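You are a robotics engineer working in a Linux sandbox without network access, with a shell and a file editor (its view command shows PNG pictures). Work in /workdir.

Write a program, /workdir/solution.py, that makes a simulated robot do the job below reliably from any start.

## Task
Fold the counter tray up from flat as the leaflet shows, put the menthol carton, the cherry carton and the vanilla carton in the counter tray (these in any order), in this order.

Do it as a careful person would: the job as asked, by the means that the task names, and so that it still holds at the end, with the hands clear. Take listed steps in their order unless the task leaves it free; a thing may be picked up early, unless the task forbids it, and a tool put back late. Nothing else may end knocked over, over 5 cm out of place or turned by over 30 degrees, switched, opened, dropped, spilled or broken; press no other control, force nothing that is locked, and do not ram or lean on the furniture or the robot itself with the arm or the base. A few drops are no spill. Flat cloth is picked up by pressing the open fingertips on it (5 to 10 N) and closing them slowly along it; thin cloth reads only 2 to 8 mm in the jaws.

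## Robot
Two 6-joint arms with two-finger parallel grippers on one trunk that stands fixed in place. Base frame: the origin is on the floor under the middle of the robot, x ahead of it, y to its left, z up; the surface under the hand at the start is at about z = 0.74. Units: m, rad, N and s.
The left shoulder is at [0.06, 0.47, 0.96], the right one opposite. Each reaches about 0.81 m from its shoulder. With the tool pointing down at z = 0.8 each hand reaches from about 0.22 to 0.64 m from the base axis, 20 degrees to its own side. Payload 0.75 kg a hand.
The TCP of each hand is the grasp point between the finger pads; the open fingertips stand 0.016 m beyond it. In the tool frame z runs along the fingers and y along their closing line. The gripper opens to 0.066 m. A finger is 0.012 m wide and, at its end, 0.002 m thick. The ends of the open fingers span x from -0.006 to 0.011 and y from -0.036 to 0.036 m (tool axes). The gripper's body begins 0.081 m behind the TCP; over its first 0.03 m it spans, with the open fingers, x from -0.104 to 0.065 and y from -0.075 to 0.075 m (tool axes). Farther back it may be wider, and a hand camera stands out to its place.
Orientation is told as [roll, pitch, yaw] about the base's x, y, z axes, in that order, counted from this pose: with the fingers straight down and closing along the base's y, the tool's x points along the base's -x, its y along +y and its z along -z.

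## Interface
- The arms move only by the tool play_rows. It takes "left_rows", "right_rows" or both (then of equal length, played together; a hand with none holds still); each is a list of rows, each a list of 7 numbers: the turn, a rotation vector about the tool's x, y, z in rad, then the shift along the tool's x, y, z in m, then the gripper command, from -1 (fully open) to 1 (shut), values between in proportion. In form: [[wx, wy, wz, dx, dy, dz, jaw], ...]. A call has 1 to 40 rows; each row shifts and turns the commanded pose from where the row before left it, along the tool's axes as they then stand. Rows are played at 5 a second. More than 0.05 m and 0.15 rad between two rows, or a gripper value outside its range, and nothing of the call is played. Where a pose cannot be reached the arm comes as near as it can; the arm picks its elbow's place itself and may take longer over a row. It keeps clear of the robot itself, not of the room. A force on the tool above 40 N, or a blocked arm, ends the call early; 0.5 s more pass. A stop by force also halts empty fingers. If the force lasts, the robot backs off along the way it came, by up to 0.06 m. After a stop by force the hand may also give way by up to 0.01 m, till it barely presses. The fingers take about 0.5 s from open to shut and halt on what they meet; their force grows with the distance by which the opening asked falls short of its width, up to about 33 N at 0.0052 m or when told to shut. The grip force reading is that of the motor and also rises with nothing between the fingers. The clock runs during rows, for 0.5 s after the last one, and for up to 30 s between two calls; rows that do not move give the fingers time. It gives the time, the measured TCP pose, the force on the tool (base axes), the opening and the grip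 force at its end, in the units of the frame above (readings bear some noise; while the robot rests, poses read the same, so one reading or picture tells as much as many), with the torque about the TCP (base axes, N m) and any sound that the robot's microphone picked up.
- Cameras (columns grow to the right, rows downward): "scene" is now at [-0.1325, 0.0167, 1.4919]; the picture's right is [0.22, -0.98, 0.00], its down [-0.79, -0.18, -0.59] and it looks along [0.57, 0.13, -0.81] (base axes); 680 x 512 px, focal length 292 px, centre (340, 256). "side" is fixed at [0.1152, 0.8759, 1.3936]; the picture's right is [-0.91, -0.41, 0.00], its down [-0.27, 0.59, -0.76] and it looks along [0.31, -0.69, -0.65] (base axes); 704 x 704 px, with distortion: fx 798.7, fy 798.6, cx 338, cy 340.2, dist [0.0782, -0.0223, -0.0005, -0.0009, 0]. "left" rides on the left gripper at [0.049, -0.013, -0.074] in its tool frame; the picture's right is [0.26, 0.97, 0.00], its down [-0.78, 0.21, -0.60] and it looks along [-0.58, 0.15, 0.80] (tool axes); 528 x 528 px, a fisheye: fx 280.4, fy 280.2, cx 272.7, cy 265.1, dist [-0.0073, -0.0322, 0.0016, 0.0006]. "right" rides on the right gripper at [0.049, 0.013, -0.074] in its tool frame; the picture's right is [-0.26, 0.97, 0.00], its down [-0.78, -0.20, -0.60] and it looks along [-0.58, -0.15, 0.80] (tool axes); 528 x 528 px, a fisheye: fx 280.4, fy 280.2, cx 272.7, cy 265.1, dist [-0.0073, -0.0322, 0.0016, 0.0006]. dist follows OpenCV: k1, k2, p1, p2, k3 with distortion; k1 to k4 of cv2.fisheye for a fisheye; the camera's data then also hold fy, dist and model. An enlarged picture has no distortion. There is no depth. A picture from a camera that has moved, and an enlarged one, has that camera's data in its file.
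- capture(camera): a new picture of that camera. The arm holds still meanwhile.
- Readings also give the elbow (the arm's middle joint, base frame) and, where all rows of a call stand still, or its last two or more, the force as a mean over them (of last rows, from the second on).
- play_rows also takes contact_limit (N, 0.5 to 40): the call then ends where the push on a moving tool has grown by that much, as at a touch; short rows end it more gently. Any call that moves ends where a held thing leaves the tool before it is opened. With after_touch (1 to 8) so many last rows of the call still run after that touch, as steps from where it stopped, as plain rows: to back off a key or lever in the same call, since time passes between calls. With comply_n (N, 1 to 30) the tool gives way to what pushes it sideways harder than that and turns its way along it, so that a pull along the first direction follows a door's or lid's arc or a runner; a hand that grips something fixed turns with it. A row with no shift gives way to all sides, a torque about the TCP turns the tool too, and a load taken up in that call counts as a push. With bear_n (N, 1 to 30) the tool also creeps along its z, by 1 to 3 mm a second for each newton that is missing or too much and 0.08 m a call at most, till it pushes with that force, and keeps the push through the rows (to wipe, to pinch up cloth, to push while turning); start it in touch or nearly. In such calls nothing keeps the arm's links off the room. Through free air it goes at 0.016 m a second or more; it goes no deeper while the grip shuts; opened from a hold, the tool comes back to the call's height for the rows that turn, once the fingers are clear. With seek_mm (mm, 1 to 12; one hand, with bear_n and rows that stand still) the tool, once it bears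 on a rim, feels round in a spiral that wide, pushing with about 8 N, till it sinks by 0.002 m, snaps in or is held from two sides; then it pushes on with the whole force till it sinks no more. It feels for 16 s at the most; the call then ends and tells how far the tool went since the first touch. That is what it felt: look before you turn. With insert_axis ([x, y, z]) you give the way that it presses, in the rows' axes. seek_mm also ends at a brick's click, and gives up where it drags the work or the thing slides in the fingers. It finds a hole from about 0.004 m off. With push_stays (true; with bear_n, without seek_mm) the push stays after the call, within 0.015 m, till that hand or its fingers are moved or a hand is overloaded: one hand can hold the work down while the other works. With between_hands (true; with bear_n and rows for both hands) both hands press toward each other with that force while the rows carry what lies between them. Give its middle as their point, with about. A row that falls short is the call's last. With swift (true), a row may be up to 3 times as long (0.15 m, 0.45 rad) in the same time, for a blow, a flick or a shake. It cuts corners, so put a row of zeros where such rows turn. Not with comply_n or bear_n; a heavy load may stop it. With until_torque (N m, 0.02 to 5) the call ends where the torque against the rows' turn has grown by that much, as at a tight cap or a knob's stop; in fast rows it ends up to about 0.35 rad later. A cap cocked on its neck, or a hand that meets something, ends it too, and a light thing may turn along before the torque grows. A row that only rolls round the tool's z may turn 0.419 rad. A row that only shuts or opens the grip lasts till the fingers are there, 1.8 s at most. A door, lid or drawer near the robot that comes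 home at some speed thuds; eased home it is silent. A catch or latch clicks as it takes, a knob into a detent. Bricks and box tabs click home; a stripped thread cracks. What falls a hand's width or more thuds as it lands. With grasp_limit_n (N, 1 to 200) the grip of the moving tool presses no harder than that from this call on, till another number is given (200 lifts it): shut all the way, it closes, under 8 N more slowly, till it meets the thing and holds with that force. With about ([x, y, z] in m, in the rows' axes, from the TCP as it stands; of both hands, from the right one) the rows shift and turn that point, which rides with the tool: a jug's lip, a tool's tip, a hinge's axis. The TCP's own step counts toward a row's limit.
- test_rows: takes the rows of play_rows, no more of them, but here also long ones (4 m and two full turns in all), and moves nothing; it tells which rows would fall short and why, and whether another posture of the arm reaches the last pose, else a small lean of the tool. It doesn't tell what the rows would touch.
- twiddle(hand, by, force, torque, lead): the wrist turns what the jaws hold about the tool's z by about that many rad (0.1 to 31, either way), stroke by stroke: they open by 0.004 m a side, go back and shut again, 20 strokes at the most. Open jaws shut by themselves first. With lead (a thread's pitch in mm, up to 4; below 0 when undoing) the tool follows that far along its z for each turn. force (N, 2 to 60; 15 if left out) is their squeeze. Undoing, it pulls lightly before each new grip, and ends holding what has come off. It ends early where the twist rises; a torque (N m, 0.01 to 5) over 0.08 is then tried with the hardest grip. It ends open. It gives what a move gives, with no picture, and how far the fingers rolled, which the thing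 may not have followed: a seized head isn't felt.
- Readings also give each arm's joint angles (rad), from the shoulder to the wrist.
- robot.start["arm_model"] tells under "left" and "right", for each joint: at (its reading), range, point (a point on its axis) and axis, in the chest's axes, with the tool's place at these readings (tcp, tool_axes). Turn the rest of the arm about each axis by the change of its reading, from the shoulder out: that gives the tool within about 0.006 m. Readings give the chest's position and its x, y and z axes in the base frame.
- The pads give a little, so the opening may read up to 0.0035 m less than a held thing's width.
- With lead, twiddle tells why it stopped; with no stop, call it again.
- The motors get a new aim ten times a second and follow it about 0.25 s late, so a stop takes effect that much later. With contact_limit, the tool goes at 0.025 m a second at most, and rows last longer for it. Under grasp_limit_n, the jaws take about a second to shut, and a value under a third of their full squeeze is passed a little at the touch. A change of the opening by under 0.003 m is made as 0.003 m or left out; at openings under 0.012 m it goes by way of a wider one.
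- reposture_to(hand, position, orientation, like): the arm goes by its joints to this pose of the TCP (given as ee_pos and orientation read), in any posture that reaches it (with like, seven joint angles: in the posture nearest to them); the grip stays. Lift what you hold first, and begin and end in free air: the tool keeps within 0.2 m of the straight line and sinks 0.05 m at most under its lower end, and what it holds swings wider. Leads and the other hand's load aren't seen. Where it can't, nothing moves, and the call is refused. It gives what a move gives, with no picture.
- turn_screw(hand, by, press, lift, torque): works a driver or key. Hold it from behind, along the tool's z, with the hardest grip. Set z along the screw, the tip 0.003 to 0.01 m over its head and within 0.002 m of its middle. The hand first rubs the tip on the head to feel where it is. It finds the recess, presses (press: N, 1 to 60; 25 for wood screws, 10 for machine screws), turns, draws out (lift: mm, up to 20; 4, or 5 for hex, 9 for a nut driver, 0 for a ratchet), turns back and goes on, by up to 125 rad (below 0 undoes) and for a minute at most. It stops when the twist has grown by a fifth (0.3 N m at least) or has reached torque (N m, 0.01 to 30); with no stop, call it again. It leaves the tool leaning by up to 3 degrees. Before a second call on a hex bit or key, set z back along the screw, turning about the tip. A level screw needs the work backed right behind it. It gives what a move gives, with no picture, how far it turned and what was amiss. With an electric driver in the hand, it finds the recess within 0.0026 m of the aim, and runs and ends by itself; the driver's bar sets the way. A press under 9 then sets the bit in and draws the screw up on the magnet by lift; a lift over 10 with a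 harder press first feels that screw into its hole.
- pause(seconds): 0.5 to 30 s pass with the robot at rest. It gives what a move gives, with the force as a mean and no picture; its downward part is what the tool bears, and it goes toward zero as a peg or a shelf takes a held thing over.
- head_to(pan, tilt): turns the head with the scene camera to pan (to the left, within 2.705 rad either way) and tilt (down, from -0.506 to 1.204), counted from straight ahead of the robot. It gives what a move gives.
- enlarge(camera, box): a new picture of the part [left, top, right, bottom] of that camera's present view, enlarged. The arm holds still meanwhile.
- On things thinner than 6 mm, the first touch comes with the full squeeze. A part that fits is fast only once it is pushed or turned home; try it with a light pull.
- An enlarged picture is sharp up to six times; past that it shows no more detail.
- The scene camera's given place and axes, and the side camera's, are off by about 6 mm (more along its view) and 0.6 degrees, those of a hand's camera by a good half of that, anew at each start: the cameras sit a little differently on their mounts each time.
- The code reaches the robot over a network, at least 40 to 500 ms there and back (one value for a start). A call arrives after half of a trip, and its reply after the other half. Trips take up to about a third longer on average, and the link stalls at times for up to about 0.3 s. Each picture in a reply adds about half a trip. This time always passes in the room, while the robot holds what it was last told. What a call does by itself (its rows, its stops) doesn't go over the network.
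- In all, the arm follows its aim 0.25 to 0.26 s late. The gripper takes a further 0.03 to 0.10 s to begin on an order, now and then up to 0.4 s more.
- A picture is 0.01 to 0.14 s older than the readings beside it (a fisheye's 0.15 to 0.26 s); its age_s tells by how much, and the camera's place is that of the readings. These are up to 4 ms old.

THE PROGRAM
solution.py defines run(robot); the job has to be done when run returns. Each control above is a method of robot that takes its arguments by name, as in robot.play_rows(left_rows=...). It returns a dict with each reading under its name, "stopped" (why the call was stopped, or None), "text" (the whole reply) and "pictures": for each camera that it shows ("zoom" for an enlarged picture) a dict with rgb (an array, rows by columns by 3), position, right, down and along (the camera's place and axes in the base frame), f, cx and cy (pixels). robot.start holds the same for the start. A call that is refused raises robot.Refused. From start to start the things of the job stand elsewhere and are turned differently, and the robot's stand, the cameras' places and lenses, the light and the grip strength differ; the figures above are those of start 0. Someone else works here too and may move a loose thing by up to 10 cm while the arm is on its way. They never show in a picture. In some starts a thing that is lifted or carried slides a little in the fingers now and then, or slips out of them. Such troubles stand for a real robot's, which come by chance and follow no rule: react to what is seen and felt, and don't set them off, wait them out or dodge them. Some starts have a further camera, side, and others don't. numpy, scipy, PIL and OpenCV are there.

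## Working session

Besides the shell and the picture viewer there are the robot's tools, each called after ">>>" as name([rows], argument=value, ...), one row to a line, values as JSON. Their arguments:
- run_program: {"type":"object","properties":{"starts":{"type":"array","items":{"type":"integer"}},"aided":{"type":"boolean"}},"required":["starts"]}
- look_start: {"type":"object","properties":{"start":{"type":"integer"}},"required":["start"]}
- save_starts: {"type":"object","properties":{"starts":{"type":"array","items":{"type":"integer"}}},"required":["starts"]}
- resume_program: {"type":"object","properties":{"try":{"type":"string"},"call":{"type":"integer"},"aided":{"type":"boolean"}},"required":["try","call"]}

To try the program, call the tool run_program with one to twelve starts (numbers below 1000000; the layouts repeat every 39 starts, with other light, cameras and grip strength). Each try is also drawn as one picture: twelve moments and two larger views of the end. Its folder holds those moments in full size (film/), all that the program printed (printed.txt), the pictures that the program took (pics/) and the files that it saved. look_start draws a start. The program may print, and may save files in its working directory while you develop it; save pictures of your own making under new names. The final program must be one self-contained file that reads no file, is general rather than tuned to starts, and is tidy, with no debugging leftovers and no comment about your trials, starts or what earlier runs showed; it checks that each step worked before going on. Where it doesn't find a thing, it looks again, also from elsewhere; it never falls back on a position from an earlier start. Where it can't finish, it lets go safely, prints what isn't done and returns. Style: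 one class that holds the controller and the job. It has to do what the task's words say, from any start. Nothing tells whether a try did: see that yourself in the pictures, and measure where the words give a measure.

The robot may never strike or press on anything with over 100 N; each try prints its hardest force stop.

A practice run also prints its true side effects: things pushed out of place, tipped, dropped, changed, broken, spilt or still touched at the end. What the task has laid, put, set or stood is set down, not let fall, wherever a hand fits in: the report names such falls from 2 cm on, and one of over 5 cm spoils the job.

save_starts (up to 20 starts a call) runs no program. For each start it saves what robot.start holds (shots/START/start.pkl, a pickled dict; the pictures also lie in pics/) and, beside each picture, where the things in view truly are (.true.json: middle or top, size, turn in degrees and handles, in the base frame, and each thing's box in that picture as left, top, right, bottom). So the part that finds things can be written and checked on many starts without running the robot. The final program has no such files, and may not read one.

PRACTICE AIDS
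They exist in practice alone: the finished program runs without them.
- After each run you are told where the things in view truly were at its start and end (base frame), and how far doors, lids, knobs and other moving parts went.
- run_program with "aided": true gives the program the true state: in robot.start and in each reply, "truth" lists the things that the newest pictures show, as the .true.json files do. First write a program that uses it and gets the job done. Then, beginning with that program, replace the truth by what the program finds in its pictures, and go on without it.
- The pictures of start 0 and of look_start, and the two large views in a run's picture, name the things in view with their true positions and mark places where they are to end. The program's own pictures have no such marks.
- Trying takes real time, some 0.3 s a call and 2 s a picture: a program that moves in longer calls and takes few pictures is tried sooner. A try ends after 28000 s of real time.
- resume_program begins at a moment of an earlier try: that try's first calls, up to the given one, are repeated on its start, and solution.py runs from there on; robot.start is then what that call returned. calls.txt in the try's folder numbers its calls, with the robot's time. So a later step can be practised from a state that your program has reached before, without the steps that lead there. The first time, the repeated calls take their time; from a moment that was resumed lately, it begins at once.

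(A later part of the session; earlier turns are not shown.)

```bash
cd /workdir; cat src/d_control.py src/e_sense.py
```

```text
# ---------------------------------------------------------------------------------------------
# The job

# Poses from which a hand looks at the blank: to its side and towards the robot from the blank's middle, height,
# turn of the nose inward, lean outward and lean towards the robot.
VIEWS = ((0.2, 0.04, 0.18, 75, 5, 0), (0.18, 0.07, 0.14, 35, 15, 10), (0.17, -0.02, 0.1, 90, 22, -10),
         (0.17, 0.05, 0.11, 0, 10, 0), (0.2, 0, 0.08, 0, 35, 0), (0.13, 0.05, 0.07, -45, 12, -10),
         (0.12, -0.03, 0.08, -90, 12, 15), (0.12, 0, 0.08, -90, 25, 0), (0.14, 0.04, 0.07, 85, 10, 8))
UPRIGHT = 88
SLOT_PITCH = 0.064
GRIP_HEIGHT, GRIP_FORCE = 0.025, 18
MOST_TRIES = 8


class TrayJob:
    """The controller of the two arms, and the job. A step that goes wrong raises RuntimeError."""

    def __init__(self, robot):
        self.robot = robot
        self.arms = {side: SimpleNamespace(
            offsets=np.zeros(6), load=np.zeros(6), bias=np.c_[[0, 0, 0, 3e-3, 2e-3, -2e-3], np.zeros(6)],
            doubt=np.array([np.diag(pair) ** 2 * 1e-6 for pair in ((2, 1), (3, 2), (3, 1.5), (3, 1), (3, 1), (4, 1))]),
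            grips=None) for side in SIGNS}
        self.heard = ''
        self.note(robot.start)
        self.scene, self.scene_change = None, np.zeros(6)
        self.sightings, self.placements = [], []
        self.tray, self.bench, self.table, self.last_view = None, None, None, None
        self.loose = set()  # the creases that may stand at any angle: worked on, and not yet locked
        self.cartons, self.unseen = {}, []
        self.done, self.tries, self.wall_bias = set(), Counter(), {sv: 0 for sv in SIGNS}

    # -- Moving the arms ----------------------------------------------------------------------

    def note(self, reply):
        if 'left_ee_pos' in reply:
            for side, arm in self.arms.items():
                hand = HAND[side]
                axes = Rotation.from_euler('xyz', reply[hand + '_orientation']).as_matrix() @ DOWN
                q = inverse(side, np.array(reply[hand + '_ee_pos']), axes)
                arm.q = np.delete(reply[hand + '_joint angles'], 2) if q is None else q
                arm.gap, arm.push = reply[hand + '_finger_gap'], reply[hand + '_force'][2]
        self.heard += ' '.join(row for row in reply['text'].split('\n') if row.startswith('heard'))
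        return reply

    def call(self, control, **arguments):
        try:
            return self.note(getattr(self.robot, control)(**arguments))
        except self.robot.Refused as refusal:
            raise RuntimeError(f'{control} was refused ({refusal})') from None

    def here(self, side, gap=None, finger=0 * Z):
        """The waypoint at which the hand truly is."""
        arm = self.arms[side]
        position, axes = forward(side, arm.q + arm.offsets)[:2]
        point = aim(0 * Z, axes, arm.aim.gap if gap is None else gap, finger)
        return varied(point, position - point.position)

    def give(self, side, q, torques):
        """How far each joint sags under these torques, and the half width of its friction band."""
        bias = self.arms[side].bias
        return (np.array([7, 2.8, 2.2, 9, 8, 30]) * torques * 1e-3 + bias[:, 0],
                (np.array([3, 10, 3, 3, 4, 3]) + np.array([1, 1.3, 1.1, 1, 1, 0]) * np.abs(torques)) * 1e-3 + bias[:, 1])

    def plan(self, side, path, free):
        """Joint commands that lead the soft joints along a path, allowing for sag, friction and pushes."""
        arm = self.arms[side]
        goals = [inverse(side, point.position, point.axes) for point in path]
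        if any(goal is None or (np.abs(goal - np.clip(goal, *JOINT_RANGE)) > 0.01).any() for goal in goals):
            raise RuntimeError(f'the {HAND[side]} hand cannot reach that far')
        q, commands = arm.q if free else arm.goal, [arm.command]
        arm.run, arm.travel = np.zeros(6), 0
        for point, goal in zip(path, np.array(goals) - arm.offsets):
            weight, load = joint_torques(side, goal, point.force, point.tip - point.position)
            sag, friction = self.give(side, goal, weight + load)
            move = np.where(np.abs(goal - q) > 4e-4, goal - q, (load - arm.load) * 1e-3)
            moving = np.abs(move) > 4e-4
            arm.run = np.where(moving, move + arm.run * (move * arm.run > 0), arm.run)
            arm.travel += np.abs(move).max()
            q = np.where(moving, goal, q)
            resting = np.clip(commands[-1], q + sag - friction, q + sag + friction)
            commands.append(np.clip(np.where(moving, q + sag + np.sign(move) * friction, resting), *JOINT_RANGE))
            arm.load, arm.goal = load, goal
        return commands

    def learn(self, side):
        """Kalman update of each joint's sag and friction from where a move through free air has ended."""
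        arm = self.arms[side]
        sag, friction = self.give(side, arm.q, joint_torques(side, arm.q)[0])
        misses = arm.command - arm.q - sag - np.sign(arm.run) * friction
        arm.doubt[:, 0, 0] += min(arm.travel, 1) * 0.003 ** 2
        for joint in np.flatnonzero((np.abs(arm.run) > 0.012) & (np.abs(misses) < 0.02)):
            row, doubt = np.array([1, np.sign(arm.run[joint])]), arm.doubt[joint]
            gain = doubt @ row / (row @ doubt @ row + 0.002 ** 2)
            arm.bias[joint] += gain * misses[joint]
            doubt -= np.outer(gain, row @ doubt)

    def play(self, paths, free=False, **options):
        """Move the hands along their waypoints together; free tells that they touch nothing on the way."""
        count = max(map(len, paths.values()))
        paths = {side: list(path) + [path[-1]] * (count - len(path)) for side, path in paths.items()}
        commands = {side: self.plan(side, path, free) for side, path in paths.items()}
        poses = {side: [forward(side, q)[:2] for q in commands[side]] for side in paths}
        steps = []
        for k in range(count):
            parts = max(len(between(*pose[k:k + 2], 0.049, 0.148)) for pose in poses.values())
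            steps += [(k, part / parts, (part + 1) / parts) for part in range(parts)]

        def pose_at(side, k, share):
            (start, axes), (end, last) = poses[side][k:k + 2]
            return start + (end - start) * share, axes @ turn(rotvec_of(axes.T @ last) * share)

        def row(side, k, first, last):
            (start, axes), (end, turned) = pose_at(side, k, first), pose_at(side, k, last)
            jaw = np.clip(1 - 2 * paths[side][k].gap / OPEN, -1, 1)
            return np.r_[rotvec_of(axes.T @ turned), (end - start) @ axes, jaw].tolist()

        for first in range(0, len(steps), 40):
            batch = steps[first:first + 40]
            rows = {HAND[side] + '_rows': [row(side, *step) for step in batch] for side in paths}
            reply = self.call('play_rows', **rows, **options)
            for side in paths:
                k = batch[-1][0]
                self.arms[side].command, self.arms[side].aim = commands[side][k + 1], paths[side][k]
            if reply['stopped'] or 'out of reach' in reply['text']:
                return self.go_on(reply, paths, batch, free)
        for side in paths if free else ():
            self.learn(side)

    def go_on(self, reply, paths, batch, free):
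        """After a stop: finish the move if a card merely yielded in the jaws, else give the step up."""
        aims = {side: [arm.aim] for side, arm in self.arms.items()}
        for side in SIGNS:
            self.take_stock(side)
        row = re.search(r'stopped in row (\d+)', reply['text'])
        carrying = any(arm.grips == 'carton' for arm in self.arms.values())
        if carrying or not row or 'left the tool' not in str(reply['stopped']):
            raise RuntimeError(f'the move was stopped ({reply["stopped"] or "out of reach"})')
        for side in SIGNS:
            self.anchor(side)
        k = batch[min(int(row[1]), len(batch) - 1)][0]
        self.play({**aims, **{side: path[k:] for side, path in paths.items()}}, free)

    def take_stock(self, side):
        """Go on from the measured pose when the arm's command is no longer known."""
        arm = self.arms[side]
        arm.command = arm.q + self.give(side, arm.q, joint_torques(side, arm.q)[0])[0]
        arm.goal, arm.load, arm.aim = arm.q, np.zeros(6), self.here(side)

    def anchor(self, side):
        """Rows are relative, so set the arm's command outright now and then."""
        command = np.clip(self.arms[side].command, *JOINT_RANGE)
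        position, axes = forward(side, command)[:2]
        self.call('reposture_to', hand=HAND[side], position=position.tolist(), like=np.insert(command, 2, 0).tolist(),
                  orientation=Rotation.from_matrix(axes @ DOWN).as_euler('xyz').tolist())

    def go(self, side, point, step=0.015, free=True):
        self.play({side: line(self.arms[side].aim, point, step)}, free)

    def way_to(self, side, point):
        """Up to a height that clears everything on the table, across, and down to the waypoint."""
        flaps = [] if self.tray is None else [self.angle('outer', su) for su in SIGNS]
        height = TABLE + (0.15 if any(15 < flap < 80 for flap in flaps) else 0.1)
        start = self.arms[side].aim
        up, over = (varied(p, Z * max(height - p.position[2], 0), force=0 * Z) for p in (start, point))
        return line(start, up, 0.025) + swing(side, up, over) + line(over, point, 0.025)

    def travel(self, points):
        self.play({side: self.way_to(side, point) for side, point in points.items()}, free=True)

    def lift(self, sides, height=0.08):
        """Take the pressure off and raise the hands straight up."""
        paths = {}
        for side in sides:
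            eased = varied(self.arms[side].aim, 0.002 * Z, force=0 * Z)
            paths[side] = [eased] + line(eased, varied(eased, height * Z))
        self.play(paths)

    def park(self):
        """Both hands to where they hide nothing from the head's camera."""
        self.travel({side: aim(np.array([0.36, 0.46 * side, 0.96]), DOWN, OPEN) for side in SIGNS})
        for side in SIGNS:
            self.anchor(side)

    def press(self, points, force):
        """Lower the fingertips from just above these waypoints and bear down there."""
        points = {side: varied(point, Z * TIP_WIDTH / 2 * abs(point.axes[2, 0])) for side, point in points.items()}
        self.play({side: line(self.arms[side].aim, varied(point, 0.009 * Z), 0.012) for side, point in points.items()}, True)
        self.play({side: [varied(point, z * Z) for z in (0.005, 0.002, 0)] for side, point in points.items()})
        holds = {side: self.here(side) for side in points}
        asked = dict.fromkeys(points, force)
        for side in points:
            self.arms[side].goal = self.arms[side].q
        for shares in ((0.5, 1), (1,), (1,)):
            self.play({side: [varied(holds[side], force=-Z * asked[side] * k) for k in shares] for side in points})
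            if all(self.arms[side].push > force - 2 for side in points):
                return
            asked = {side: min(asked[side] + force - self.arms[side].push, force + 12) for side in points}
        if any(self.arms[side].push < force / 2 for side in points):
            raise RuntimeError('the fingers found nothing to press on')

    def braced(self, side):
        """The hand's present hold, as a function of a further force that it is to withstand."""
        hold = self.arms[side].aim
        return lambda against=0 * Z: varied(hold, force=hold.force - against)

    def is_clear(self, side, point, but=None):
        """Whether the hand reaches this waypoint and keeps off the robot's platform, the stand and the cartons."""
        points = hull(point)
        if not reachable(side, point) or ((points[:, 0] < 0.185) & (points[:, 2] < 0.89)).any():
            return False
        if points[-len(BODY):, 2].min() < TABLE + 0.06 or self.stand_gap(points).min() < 0.012:
            return False
        return not any((np.abs(local(pose, points)) < CARTON * [0.5, 0.5, 1] + 0.004).all(1).any()
                       for name, pose in self.cartons.items() if name != but)

    def stand_gap(self, points):
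        """Distance of points from the leaflet's stand, a board that leans back from its front edge."""
        if self.table is None or self.table.stand is None:
            return np.ones(len(points))
        ends = self.table.stand
        along = unit(ends[1] - ends[0])
        beside, behind, above = ((points - ends.mean(0)) @ np.c_[along, np.cross(along, Z), Z]).T
        return np.max([np.abs(beside) - np.linalg.norm(ends[1] - ends[0]) / 2, 0.4 * above - behind, above - 0.27], 0)

    # -- Looking ------------------------------------------------------------------------------

    def at(self, u, v, z):
        return lying(self.tray)[0] + self.way(u, v, z)

    def way(self, u, v, z=0):
        return spin(Z, self.tray[2]) @ [u, v, z]

    def angle(self, *crease):
        return self.tray[FOLD[crease]]

    def head_view(self, centre, half):
        """An enlarged picture from the head of a rectangle on the table, and its calibrated camera."""
        camera = moved(camera_of(self.scene), self.scene_change)
        pixels = project(self.scene, camera, table_grid(centre, half, 0.01).reshape(-1, 3))
        size = np.array(self.scene['rgb'].shape[1::-1])
        box = size * min((np.ptp(pixels, axis=0) / size).max(), 1)
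        corner = np.clip((pixels.min(0) + pixels.max(0) - box) / 2, 0, size - box)
        reply = self.call('enlarge', camera='scene', box=np.r_[corner, corner + box].astype(int).tolist())
        return read_colours(reply['pictures']['zoom'], camera), camera

    def hand_camera(self, side, q, offsets, mount_change):
        position, axes = forward(side, q + offsets)[:2]
        mount = moved(self.arms[side].mount, mount_change)
        return position + axes @ mount[0], axes @ mount[1]

    def hand_view(self, side):
        arm = self.arms[side]
        picture = self.call('capture', camera=HAND[side])['pictures'][HAND[side]]
        camera = self.hand_camera(side, arm.q, arm.offsets, arm.mount_change)
        return read_colours(picture, camera), camera

    def on_table(self, point, margin=0.):
        cell = np.round((point[:2] - self.table.grid[0, 0, :2]) / self.table.step).astype(int)
        return (cell >= 0).all() and (cell < self.table.room.shape).all() and self.table.room[tuple(cell)] > margin

    def survey(self):
        """Park the hands, map the table, and find the cartons and the tray."""
        self.park()
        view, camera = self.head_view((0.52, 0), (0.28, 0.6))
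        self.table = map_table(view, camera)
        grid = table_grid((0.52, 0), (0.32, 0.66), 0.002)
        found = {name: find_carton(view, camera, grid, name, self.on_table) for name in CARTON_COLOURS}
        self.cartons.update({name: pose for name, pose in found.items() if pose is not None})
        self.unseen = [name for name, pose in found.items() if pose is None]
        if self.tray is None or not self.look_at_tray(True):
            folds = np.zeros(len(FOLD)) if self.tray is None else self.tray[3:]
            self.tray = search_tray(view, camera, np.r_[0.42, 0, 90, folds], (0.25, 0.5), np.arange(0, 180, 4))
            if not self.look_at_tray(True):
                raise RuntimeError('the tray was not found')

    def look_at_tray(self, folds_too=False):
        """Follow the tray from where it was, and tell whether the picture bears the result out."""
        centre = self.tray
        for _ in range(2):
            view, camera = self.head_view(centre[:2] + [0.02, 0], (0.16, 0.27))
            fit = fit_tray(view, camera, np.r_[centre[:3], self.tray[3:]], self.loose, folds_too)
            if np.linalg.norm(fit.state[:2] - centre[:2]) < 0.04:
                break
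            centre = fit.state
        if fit.share < 0.6:
            return False
        self.tray, self.last_view = fit.state, (view, camera)
        return True

    def follow_tray(self, within=0.012):
        """Look again in the course of a step, which can go on only if the tray has hardly moved."""
        before = self.tray
        if not self.look_at_tray():
            raise RuntimeError('the tray is not to be seen')
        if np.linalg.norm(self.tray[:2] - before[:2]) > within or abs(self.tray[2] - before[2]) > 6:
            raise RuntimeError('the tray has been moved')

    # -- Calibrating --------------------------------------------------------------------------

    def wake(self):
        """Measure how the hands' cameras sit, and turn the head to the table."""
        for side, arm in self.arms.items():
            picture = self.robot.start['pictures'][HAND[side]]
            position, axes = forward(side, arm.q)[:2]
            lens = camera_of(picture)
            arm.mount = (lens[0] - position) @ axes, axes.T @ lens[1]
            arm.mount_change, information = fit_mount(picture, arm.gap, arm.mount)
            arm.mount_prior = arm.mount_change, np.linalg.cholesky(information).T
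            arm.aim = self.here(side, OPEN)
            self.take_stock(side)
            self.anchor(side)
        self.call('head_to', pan=0, tilt=0.95)
        self.scene = self.call('capture', camera='scene')['pictures']['scene']

    def sight(self, side, view, camera):
        """Keep where a camera (side 0 is the head's) stands to the flat blank, if it sees enough of it."""
        fit = fit_edges(view, camera, self.tray, spread_of(camera=(0.03, 0.05)), (30, 20, 12, 8, 5, 3, 3))
        if fit.count > 80 and fit.share > 0.6:
            floor = np.repeat((0.001, 0.004) if side else (1e-4, 1e-4), 3)
            covariance = 4 * np.linalg.inv(fit.information) + np.diag(floor ** 2)
            self.sightings.append(SimpleNamespace(
                side=side, q=self.arms[side].q if side else None, camera=fit.camera, tray=self.tray[:3].copy(),
                placement=len(self.placements) - 1, weights=np.linalg.cholesky(np.linalg.inv(covariance)).T))

    def adjust(self):
        """Find the joints' offsets, the cameras' mounts and the blank's places that agree with all sightings."""
        def unpack(x):
            return {1: (x[:6], x[6:12]), -1: (x[12:18], x[18:24])}, x[24:30], x[30:].reshape(-1, 3)

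        def misses(x):
            arms, scene, placements = unpack(x)
            terms = [scene / np.repeat((0.01, 0.012), 3)]
            for side, (offsets, mount) in arms.items():
                expected, weights = self.arms[side].mount_prior
                terms += [offsets / np.repeat((0.015, 0.04), 3), weights @ (mount - expected)]
            for seen in self.sightings:
                position, axes = (self.hand_camera(seen.side, seen.q, *arms[seen.side]) if seen.side
                                  else moved(camera_of(self.scene), scene))
                origin, frame = lying(seen.tray)
                placement = placements[seen.placement]
                position, axes = origin + frame @ local(placement, position), spin(Z, seen.tray[2] - placement[2]) @ axes
                terms.append(seen.weights @ np.r_[position - seen.camera[0], rotvec_of(axes @ seen.camera[1].T)])
            return np.concatenate(terms)

        start = np.concatenate([part for arm in self.arms.values() for part in (arm.offsets, arm.mount_change)]
                               + [self.scene_change, *self.placements])
        result = least_squares(misses, start, loss='soft_l1', f_scale=2.5, x_scale='jac', max_nfev=15)
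        arms, self.scene_change, placements = unpack(result.x)
        self.placements, self.tray[:3] = list(placements), placements[-1]
        for side, arm in self.arms.items():
            arm.offsets, arm.mount_change = arms[side]
            arm.aim = self.here(side)

    def calibrate(self, stage, count):
        """Look at the flat blank from this many poses of each hand, and fit the arms and the cameras to that."""
        kept = len(self.sightings)
        self.placements.append(self.tray[:3].copy())
        self.sight(0, *self.last_view)
        for aside, back, height, yaw, outward, backward in VIEWS[:count]:
            points = {}
            for side in SIGNS:
                tip = [np.clip(self.tray[0] - back, 0.3, 0.42), side * np.clip(side * self.tray[1] + aside, 0, 0.5), TABLE + height]
                point = aim(np.array(tip), spin(-side * X, outward) @ spin(-Y, backward) @ spin(-side * Z, yaw) @ DOWN, OPEN)
                if self.is_clear(side, point):
                    points[side] = point
            if points:
                self.travel(points)
                for side in points:
                    self.sight(side, *self.hand_view(side))
                self.adjust()
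        self.park()
        try:
            self.follow_tray(within=0.004)
        except RuntimeError:
            del self.sightings[kept:]
            raise
        if not all(sum(seen.side == side for seen in self.sightings) >= 2 for side in SIGNS):
            raise RuntimeError('a hand saw too little of the blank')
        self.done.add(stage)
```

```bash
cd /workdir; cat src/c_arm.py; sed -n 1,60p src/a_model.py
```

```text
# ---------------------------------------------------------------------------------------------
# The arms. A side is 1 for the left arm and -1 for the right one.

HAND = {1: 'left', -1: 'right'}
DOWN = np.diag([-1., 1, -1])
FLANGE = np.array([[0, 0, 1], [0, 1, 0], [-1, 0, 0.]])
UPPER_ARM, ELBOW_OFFSET, FOREARM, WRIST = np.hypot(0.3, 0.06), np.arctan2(0.06, 0.3), 0.3, 0.2
JOINT_RANGE = np.array([[-3.054, -1.815, 0.035, -3.054, -1.83, -3.054], [3.054, 1.2217, 3.107, 3.054, 2.199, 3.054]])
FINGERTIP, TIP_WIDTH = np.array([0.003, 0, 0.01575]), 0.012
OPEN, TOGETHER, SHUT = 0.066, 0.0007, 0
# Corners of the gripper's body in the tool frame. Its nose is the part that stands out along -x.
BODY = np.array([(x, s * y, z) for s in SIGNS for x, y, z in (
    (-0.03, 0.077, -0.07), (0.025, 0.077, -0.07), (-0.03, 0.077, -0.1), (0.025, 0.077, -0.1), (0.065, 0.03, -0.066),
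    (0.065, 0.03, -0.1), (-0.03, 0.03, -0.07), (-0.065, 0.025, -0.081), (-0.104, 0.025, -0.081), (-0.125, 0.025, -0.12),
    (-0.04, 0.04, -0.15), (0.04, 0.04, -0.15), (-0.04, 0.04, -0.22), (0.04, 0.04, -0.22))])


def shoulder(side):
    return np.array([0.06, 0.47 * side, 0.96])


def forward(side, q):
    """TCP, tool axes, elbow and wrist for six joint angles."""
    waist = turn(-side * q[0] * Z)
    elbow = shoulder(side) + waist @ turn((q[1] + ELBOW_OFFSET) * Y) @ Z * UPPER_ARM
    forearm = waist @ turn((q[1] + q[2] - np.pi / 2) * Y)
    wrist = elbow + forearm[:, 0] * FOREARM
    axes = forearm @ turn(-side * q[3] * X) @ turn(q[4] * Y) @ turn(-side * q[5] * X) @ FLANGE
    return wrist + WRIST * axes[:, 2], axes, elbow, wrist


def inverse(side, position, axes):
    """The elbow-up joint angles of a tool pose, or None beyond the arm's length."""
    wrist = position - WRIST * axes[:, 2] - shoulder(side)
    length = np.linalg.norm(wrist)
    if length > UPPER_ARM + FOREARM - 1e-4:
        return None
    heading, rise = np.arctan2(wrist[1], wrist[0]), np.arcsin(wrist[2] / length)
    bend = [np.arccos((a ** 2 + length ** 2 - b ** 2) / (2 * a * length))
            for a, b in ((UPPER_ARM, FOREARM), (FOREARM, UPPER_ARM))]
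    lift, pitch = np.pi / 2 - rise - bend[0] - ELBOW_OFFSET, bend[1] - rise
    rest = (turn(heading * Z) @ turn(pitch * Y)).T @ axes @ FLANGE.T
    return np.array([-side * heading, lift, pitch - lift + np.pi / 2, -side * np.arctan2(rest[1, 0], -rest[2, 0]),
                     np.arccos(np.clip(rest[0, 0], -1, 1)), -side * np.arctan2(rest[0, 1], rest[0, 2])])


def joint_torques(side, q, force=0 * Z, lever=0 * Z):
    """Torques that bear the arm's weight and push with a force at a lever from the TCP."""
    offset = forward(side, q)[1].T @ lever

    def work(q):
        position, axes, elbow, wrist = forward(side, q)
        hand = wrist + axes @ [-0.012, 0, 0.085]
        return np.array([9.81 * (0.93 * elbow + 0.45 * wrist + 0.9 * hand)[2], force @ (position + axes @ offset)])

    return (np.array([work(q + 1e-6 * step) for step in np.eye(6)]) - work(q)).T / 1e-6


def aim(tip, axes, gap, finger=0 * Z, force=0 * Z):
    """A waypoint: the tip of the finger on the side that finger points to, or else the middle between the tips."""
    offset = FINGERTIP + Y * np.sign(axes[:, 1] @ finger) * gap / 2
    return SimpleNamespace(position=tip - axes @ offset, tip=tip, axes=axes, gap=gap, force=force)


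def varied(point, shift=0 * Z, **changes):
    return SimpleNamespace(**{**vars(point), 'position': point.position + shift, 'tip': point.tip + shift, **changes})


def reachable(side, point):
    q = inverse(side, point.position, point.axes)
    if q is None or q[2] < 0.45 or q[4] < 0.15:
        return False
    return (q > JOINT_RANGE[0] + 0.06).all() and (q < JOINT_RANGE[1] - 0.06).all()


def between(start, end, step, angle):
    """Poses from just after start up to end, on a straight line, in steps no longer than these."""
    swing = rotvec_of(start[1].T @ end[1])
    count = max(1, int(np.ceil(max(np.linalg.norm(end[0] - start[0]) / step, np.linalg.norm(swing) / angle))))
    return [(start[0] + (end[0] - start[0]) * k, start[1] @ turn(swing * k)) for k in np.arange(1, count + 1) / count]


def line(start, end, step=0.015):
    poses = between((start.position, start.axes), (end.position, end.axes), step, 0.11)
    return [varied(end, position - end.position, axes=axes) for position, axes in poses]


def swing(side, start, end):
    """A straight way on which the tool turns as its joints would, so that none runs into a limit."""
    first, last = (inverse(side, point.position, point.axes) for point in (start, end))
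    if first is None or last is None:
        raise RuntimeError(f'the {HAND[side]} hand cannot reach that far')
    count = 1 + int(max(np.abs(last - first).max() / 0.1, np.linalg.norm(end.position - start.position) / 0.035))
    return [varied(end, (start.position - end.position) * (1 - k), axes=forward(side, first + (last - first) * k)[1])
            for k in np.arange(1, count + 1) / count]


def hull(point):
    """Points that outline the hand at a waypoint."""
    fingers = [(x, s * (point.gap / 2 + y), z) for s in SIGNS for x, y, z in (
        (0.003, 0.002, 0.016), (0.003, 0.008, 0.002), (0.003, 0.014, -0.012), (-0.02, 0.026, -0.04), (0.02, 0.026, -0.04))]
    return point.position + np.vstack([fingers, BODY]) @ point.axes.T


def apart(first, second):
    return np.linalg.norm(hull(first)[:, None] - hull(second), axis=2).min()


def local(pose, points):
    origin, axes = lying(pose)
    return (points - origin) @ axes


def carried(point, first, last):
    """The waypoint that keeps its place on a thing which goes from one pose on the table to another."""
    origin, axes = lying(last)
    position, tip = origin + local(first, np.array([point.position, point.tip])) @ axes.T
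    return varied(point, position=position, tip=tip, axes=spin(Z, last[2] - first[2]) @ point.axes)


"""Fold a roll-end counter tray up from its flat blank and put three cartons into it.

Lengths are in metres and fold angles in degrees. The tray's own frame has u along its length
(towards the left arm), v across it (towards the robot) and z up from the table top.
"""
import itertools
import re
from collections import Counter
from contextlib import suppress
from types import SimpleNamespace

import cv2
import numpy as np
from scipy import ndimage
from scipy.optimize import least_squares
from scipy.spatial.transform import Rotation

TABLE = 0.74
X, Y, Z = np.eye(3)
SIGNS = (1, -1)


def unit(vector):
    vector = np.asarray(vector, float)
    return vector / np.linalg.norm(vector, axis=-1, keepdims=True)


def turn(rotvec):
    return cv2.Rodrigues(np.asarray(rotvec, float))[0]


def rotvec_of(matrix):
    return Rotation.from_matrix(matrix).as_rotvec()


def spin(axis, degrees):
    return turn(np.radians(degrees) * np.asarray(axis, float))


def sind(degrees):
    return np.sin(np.radians(degrees))


def cosd(degrees):
    return np.cos(np.radians(degrees))


def ramp(first, last, step):
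    """Even steps, none longer than step, from just after first up to last."""
    return np.linspace(first, last, int(np.ceil(abs(last - first) / step - 1e-9)) + 1)[1:]


# ---------------------------------------------------------------------------------------------
# The blank and the cartons

CARD, PIVOT = 0.003, 0.001
FLOOR_U, FLOOR_V = 0.1159, 0.0624
EAR_U = 0.112
WALL, OUTER, TOP, INNER = 0.0526, 0.053, 0.0067, 0.0504
CARTON = np.array([0.07, 0.044, 0.044])
```

```bash
cd /workdir; cat src/b_vision.py
```

```text
# ---------------------------------------------------------------------------------------------
# Seeing. A camera is a pair: its position and its axes (right, down, along) as columns.

# Tests on (green - red) and (blue - green), as shares of the brightness, with the table as white.
CARTON_COLOURS = {'menthol': lambda green, blue: (green > 0.08) & (blue < -0.03),
                  'cherry': lambda green, blue: (green < -0.12) & (blue > -0.03),
                  'vanilla': lambda green, blue: (np.abs(green + 0.03) < 0.06) & (blue < -0.1)}


def camera_of(picture):
    axes = np.column_stack([picture['right'], picture['down'], picture['along']])
    return np.array(picture['position'], float), Rotation.from_matrix(axes).as_matrix()


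def moved(camera, change):
    return camera[0] + change[:3], turn(change[3:6]) @ camera[1]


def project(picture, camera, points):
    seen = (points - camera[0]) @ camera[1]
    flat, depth = seen[..., :2], seen[..., 2:]
    if picture.get('model') == 'fisheye':
        radius = np.linalg.norm(flat, axis=-1, keepdims=True) + 1e-12
        angle = np.minimum(np.arctan2(radius, depth), 1.4)
        flat = flat / radius * angle * np.polyval([*picture['dist'][::-1], 1], angle ** 2)
    else:
        flat = flat / depth
    return flat * [picture['f'], picture.get('fy', picture['f'])] + [picture['cx'], picture['cy']]


def sample(image, pixels):
    pixels = pixels.astype('f4')
    return cv2.remap(image.astype('f4'), pixels[..., 0], pixels[..., 1], cv2.INTER_LINEAR)


def table_grid(centre, half, step):
    xs, ys = (middle + np.arange(-round(h / step), round(h / step) + 1) * step for middle, h in zip(centre, half))
    return np.stack(np.meshgrid(xs, ys, [TABLE], indexing='ij'), -1)[:, :, 0]


def shadow(eye, points):
    """Where the rays from eye through points meet the table."""
    return eye + (points - eye) * (eye[2] - TABLE) / (eye[2] - points[..., 2:])


def disc(radius):
    return cv2.getStructuringElement(cv2.MORPH_ELLIPSE, (2 * radius + 1,) * 2)


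def opened(mask, radius):
    return cv2.morphologyEx(mask.astype('u1'), cv2.MORPH_OPEN, disc(radius)) > 0


def grown(mask, radius):
    return cv2.dilate(mask.astype('u1'), disc(radius)) > 0


def blobs(mask, least):
    labels, _ = ndimage.label(mask)
    sizes = np.bincount(labels.ravel())[1:]
    return [labels == k + 1 for k in np.argsort(-sizes) if sizes[k] >= least]


def read_colours(picture, camera):
    """The picture, with its colours balanced on the table top and sorted into kinds."""
    rgb = cv2.GaussianBlur(picture['rgb'].astype('f4'), (0, 0), 0.8)
    table = sample(rgb, project(picture, camera, table_grid((0.42, 0), (0.14, 0.55), 0.005))).reshape(-1, 3)
    table = table[table.sum(1) > 0.75 * np.percentile(table.sum(1), 98)]
    red, green, blue = np.moveaxis(rgb / np.maximum(np.median(table, 0), 1), 2, 0)
    total = red + green + blue + 0.05
    view = dict(picture, level=green - red, light=total / 3, green=(green - red) / total, blue=(blue - green) / total)
    view['teal'] = (view['green'] > 0.1) & (view['blue'] > -0.025)
    bare = (view['light'] > 0.45) & (np.abs(view['green']) < 0.1) & (np.abs(view['blue']) < 0.045)
    view['clear'] = ~grown(opened(~view['teal'] & ~bare, 4), 2)
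    view['evidence'] = np.where(view['teal'], 1, -1) * view['clear']
    return view


def render(eye, grid, state, panels, behind=None):
    """Depth and teal of these panels along the rays to a table grid, drawn over an earlier result."""
    depth, teal = [a.copy() for a in behind or (np.full(grid.shape[:2], np.inf), np.zeros(grid.shape[:2], bool))]
    for panel in panels:
        origin, axes = place(panel, state)
        cells = (shadow(eye, origin + panel.corners @ axes.T) - grid[0, 0])[:, :2] / (grid[1, 1] - grid[0, 0])[:2]
        low, high = np.maximum([cells.min(0) - 3, cells.max(0) + 4], 0).astype(int)
        window = np.s_[low[0]:high[0], low[1]:high[1]]
        shape = depth[window].shape
        near, colour = (a.reshape(shape) for a in cast(eye, grid[window].reshape(-1, 3), state, [panel]))
        teal[window] = np.where(near < depth[window], colour, teal[window])
        depth[window] = np.minimum(near, depth[window])
    return depth, teal


def search_tray(view, camera, state, reach, yaws):
    """The state with the tray moved to where its outline matches best within reach of where it is."""
    step = 0.003
    small = table_grid(state[:2], (0.27, 0.27), step)
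    large = table_grid(state[:2], 0.27 + np.asarray(reach), step)
    evidence = sample(view['evidence'], project(view, camera, large))
    best = (-np.inf, None)
    for yaw in yaws:
        trial = np.r_[state[:2], yaw, state[3:]]
        covered = np.isfinite(render(camera[0], small, trial, PANELS)[0])
        scores = cv2.matchTemplate(evidence, (1.5 * covered - 0.5 * grown(covered, 5)).astype('f4'), cv2.TM_CCORR)
        _, score, _, (column, row) = cv2.minMaxLoc(scores)
        if score > best[0]:
            trial[:2] += large[row, column, :2] - small[0, 0, :2]
            best = score, trial
    return best[1]


def rolled(bend):
    """How a bend of an end flap is shared by its top crease and its inner crease."""
    top = min(max(bend - 13, bend / 2), 90)
    return top, bend - top


def fold_options(state):
    """The folds that each part may have come to. A wall never falls far back, and an end hides its ears."""
    options = {('wall', sv): np.arange(max(state[FOLD['wall', sv]] - 20, 0), 112, 2) for sv in SIGNS}
    for su in SIGNS:
        if state[FOLD['outer', su]] < 15:
            options.update({('ear', su, sv): np.arange(-70, 124, 3) for sv in SIGNS})
        options['outer', su] = [(outer, *rolled(bend)) for outer in range(0, 96, 6) for bend in range(0, 181, 12)]
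    return options


def scan_folds(view, camera, state, parts):
    """The state with each of these parts set, in turn, to that of its folds which matches the picture best."""
    grid = table_grid(state[:2] + [0.03, 0], (0.24, 0.28), 0.0015)
    evidence = sample(view['evidence'], project(view, camera, grid))
    state = state.copy()
    for part, options in parts.items():
        columns = [FOLD[name, part[1]] for name in ('outer', 'top', 'inner')] if part[0] == 'outer' else [FOLD[part]]
        moving = [panel for panel in PANELS if part in panel.creases]
        rest = render(camera[0], grid, state, [panel for panel in PANELS if part not in panel.creases])
        options, scores = [state[columns].copy(), *options], []
        for option in options:
            state[columns] = option
            scores.append(evidence[render(camera[0], grid, state, moving, rest)[1]].sum())
        scores[0] += 20
        state[columns] = options[np.argmax(scores)]
    return state


def step_along(image, pixels, normals, reach, least, accept):
    """Where the image falls most steeply along each normal, among the places that accept allows."""
    steps = np.arange(-reach - 4, reach + 4.1, 0.5)
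    line = pixels[:, None] + steps[:, None] * normals[:, None]
    profile, steps = sample(image, line), steps[8:-8]
    fall = (profile[:, 6:-10] - profile[:, 10:-6]) * accept(line[:, 3:-13], line[:, 16:])
    peak = np.argmax(fall * (1 - 0.3 * np.abs(steps) / reach), 1)
    rows, around = np.arange(len(peak))[:, None], np.clip(peak, 2, len(steps) - 3)[:, None] + np.arange(-2, 3)
    weights = np.maximum(fall[rows, around] - 0.6 * fall[rows, around].max(1, keepdims=True), 0) + 1e-9
    offsets = (weights * steps[around]).sum(1) / weights.sum(1)
    return pixels + offsets[:, None] * normals, fall[rows[:, 0], peak] > least


def edge_normals(pixels, along, outward):
    """Unit normals of edges in a picture, from points a little along each edge and a little outside it."""
    normals = unit(along - pixels)[:, ::-1] * [1, -1]
    return normals * np.sign(((outward - pixels) * normals).sum(1, keepdims=True))


def settle(distances, change, spread, scale):
    """Robust Gauss-Newton steps on distances(change) with a prior; gives the change and its information."""
    free = np.flatnonzero(spread)
    start = distances(change)
    slopes = np.column_stack([(distances(change + 1e-3 * spread * (np.arange(len(spread)) == k)) - start) / 1e-3
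                              for k in free]) / scale
    change, step = change.copy(), np.zeros(len(free))
    for _ in range(5):
        misses = start / scale + slopes @ step
        weighted = slopes.T / (1 + misses ** 2)
        information = weighted @ slopes + np.eye(len(free))
        step -= np.linalg.solve(information, weighted @ misses + change[free] / spread[free] + step)
    change[free] += step * spread[free]
    return change, information / np.outer(spread[free], spread[free]), np.abs(misses) * scale


def fit_edges(view, camera, state, spread, reaches):
    """Refine the camera (six numbers) and the tray's state, each within its spread, on the teal edges."""
    change = np.zeros(len(spread))
    for reach in reaches:
        lens, now = moved(camera, change), state + change[6:]
        points, tangents = edge_points(now)
        aside = unit(np.cross(tangents, points - lens[0])) * 0.0007
        (depth_a, teal_a), (depth_b, teal_b) = (cast(lens[0], points + s * aside, now, PANELS) for s in SIGNS)
        pixels = project(view, lens, points)
        hidden_by = (1 - np.minimum(depth_a, depth_b)) * np.linalg.norm(points - lens[0], axis=1)
        kept = (teal_a != teal_b) & (hidden_by < 0.003) & (sample(view['clear'], pixels[None])[0] > 0.99)
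        if kept.sum() < 20:
            return SimpleNamespace(camera=camera, state=state, count=0, share=0)
        outward = points + aside * np.where(teal_a, -1, 1)[:, None]
        normals = edge_normals(*(project(view, lens, p[kept]) for p in (points, points + 1e-3 * tangents, outward)))
        targets, found = step_along(
            view['level'], pixels[kept], normals, reach, 0.05,
            lambda inner, outer: (sample(view['teal'], inner) > 0.5) & (sample(view['clear'], outer) > 0.99))
        # The outside of a crease is rounded, so its outline lies a little within the slabs.
        inset = (points - outward) * ON_CREASE[:, None]

        def distances(change):
            now = project(view, moved(camera, change), (edge_points(state + change[6:])[0] + inset)[kept])
            return ((now - targets) * normals).sum(1)[found]

        change, information, misses = settle(distances, change, spread, max(0.6, reach / 5))
    count = (misses < 1.3).sum()
    return SimpleNamespace(camera=moved(camera, change), state=state + change[6:], information=information,
                           count=count, share=count / kept.sum())


def spread_of(camera=(0, 0), pose=(0, 0), folds=0):
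    """How far a fit may move the camera's place and aim, the tray's place and yaw, and the folds."""
    return np.r_[np.repeat(camera, 3), pose[0], pose[0], pose[1], np.full(len(FOLD), folds)]


def fit_tray(view, camera, state, loose, refolded):
    """Fit the tray's pose and its loose creases to a picture: once as if it had moved, once as if it had been folded."""
    parts = {part: options for part, options in fold_options(state).items() if refolded and part in loose}
    fits, free = [], np.array([crease in loose for crease in FOLD])
    for start in [state] + [scan_folds(view, camera, state, parts)] * bool(parts):
        start = search_tray(view, camera, start, (0.12, 0.12), start[2] + np.arange(-24, 25, 4))
        fit = fit_edges(view, camera, start, spread_of(pose=(0.01, 3), folds=1 * free), (12, 8, 5))
        for _ in range(2):
            start, settled = scan_folds(view, camera, fit.state, parts), fit.state
            fit = fit_edges(view, camera, start, spread_of(pose=(0.005, 2), folds=3 * free), (7, 5, 3, 3))
            if np.abs(start - settled).max() < 5:
                break
        fits.append(fit)
    return max(fits, key=lambda fit: fit.count * fit.share)


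def fit_mount(picture, gap, mount):
    """How a hand's camera truly sits on the tool, from the outline of the open fingers in its picture."""
    edges = [((0.008, gap / 2 + 0.0021), (0.204, 0.422, -1), np.linspace(0.003, 0.028, 12), 1),
             ((0.008, gap / 2), (-1, 0, 0), np.linspace(0.002, 0.008, 5), -1),
             ((-0.0018, gap / 2), (-0.352, 0.096, -1), np.linspace(0.004, 0.05, 12), -1)]
    points, along, outward = np.array([
        (np.array([*corner, 0.01575]) + k * np.array(way) + 1e-4 * np.array([(0, 0, 0), way, out * Y])) * [1, side, 1]
        for side in SIGNS for corner, way, places, out in edges for k in places]).swapaxes(0, 1)
    light = cv2.GaussianBlur(picture['rgb'].astype('f4').max(2), (0, 0), 0.7)
    change = np.zeros(6)
    for reach in (25, 20, 12, 8, 4, 3):
        pixels = [project(picture, moved(mount, change), p) for p in (points, along, outward)]
        normals = edge_normals(*pixels)
        targets, found = step_along(-light, pixels[0], normals, reach, 15, lambda inner, _: sample(light, inner) < 75)
        change, information, _ = settle(
            lambda change: ((project(picture, moved(mount, change), points) - targets) * normals).sum(1)[found],
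            change, np.array([0.005, 0.004, 0.006, 0.004, 0.004, 0.004]), max(0.5, reach / 8))
    return change, information


def map_table(view, camera):
    """How much room each place on the table top has, and the front corners of the leaflet's stand if it is seen."""
    step = 0.004
    grid = table_grid((0.55, 0), (0.4, 0.72), step)
    pixels = project(view, camera, grid)
    light, green, blue = (cv2.GaussianBlur(sample(view[k], pixels), (0, 0), 1) for k in ('light', 'green', 'blue'))
    middle = (np.abs(grid - [0.41, 0, TABLE]) < [0.06, 0.4, 1]).all(2)
    top = (light > 0.6) & (np.abs(green) < 0.02) & (np.abs(blue) < 0.02) & middle
    for _ in range(3):
        trend = [grid @ np.linalg.lstsq(grid[top], tint[top], rcond=None)[0] for tint in (green, blue)]
        top = (light > 0.55) & (np.abs(green - trend[0]) < 0.012) & (np.abs(blue - trend[1]) < 0.011)
        top = np.any([blob for blob in blobs(opened(top, 2), 100) if (blob & middle).any()], 0)
    extent = cv2.fillConvexPoly(np.zeros(top.shape, 'u1'), cv2.convexHull(np.argwhere(top)[:, ::-1].astype('i4')), 1) > 0
    paper = opened((light > 0.55) & (blue - trend[1] > 0.011) & (np.abs(green) < 0.06), 1) & ~grown(~extent, 4)
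    corners = None
    for blob in blobs(opened(ndimage.binary_fill_holes(grown(paper, 1)), 4), 600)[:1]:
        points = grid[blob & paper]
        corners = np.array([points[np.argmin(points @ [1, side * 0.7, 0])] for side in SIGNS])
        extent &= ~grown(blob, 2)
    return SimpleNamespace(grid=grid, step=step, room=step * ndimage.distance_transform_edt(extent), stand=corners)


def find_carton(view, camera, grid, name, allowed):
    """x, y, yaw of the carton whose outline best explains a patch of its colour, or None."""
    step = grid[1, 0, 0] - grid[0, 0, 0]
    pixels = project(view, camera, grid)
    mask = sample(CARTON_COLOURS[name](view['green'], view['blue']) & (view['light'] > 0.12), pixels) > 0.5
    mask = opened(mask, 1)
    ways = np.array([(cosd(a), sind(a), 0) for a in range(0, 360, 10)]).T
    best = (np.inf, None)
    for blob in blobs(grown(mask, round(0.004 / step)), 0.002 / step ** 2)[:6]:
        points = grid[blob & mask]
        bounds = (points @ ways).max(0) + step / 2
        middle = points.mean(0) + (camera[0] - points.mean(0)) * CARTON[2] / 2 / (camera[0][2] - TABLE)
        if not allowed(middle):
            continue

        def misses(pose):
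            return ((shadow(camera[0], carton_corners(pose)) @ ways).max(0) - bounds) / 0.002

        for yaw in range(0, 180, 30):
            fit = least_squares(misses, [*middle[:2], yaw], loss='soft_l1', x_scale=[0.001, 0.001, 2])
            if fit.cost < min(best[0], 110):
                best = fit.cost, fit.x
    return best[1]
```

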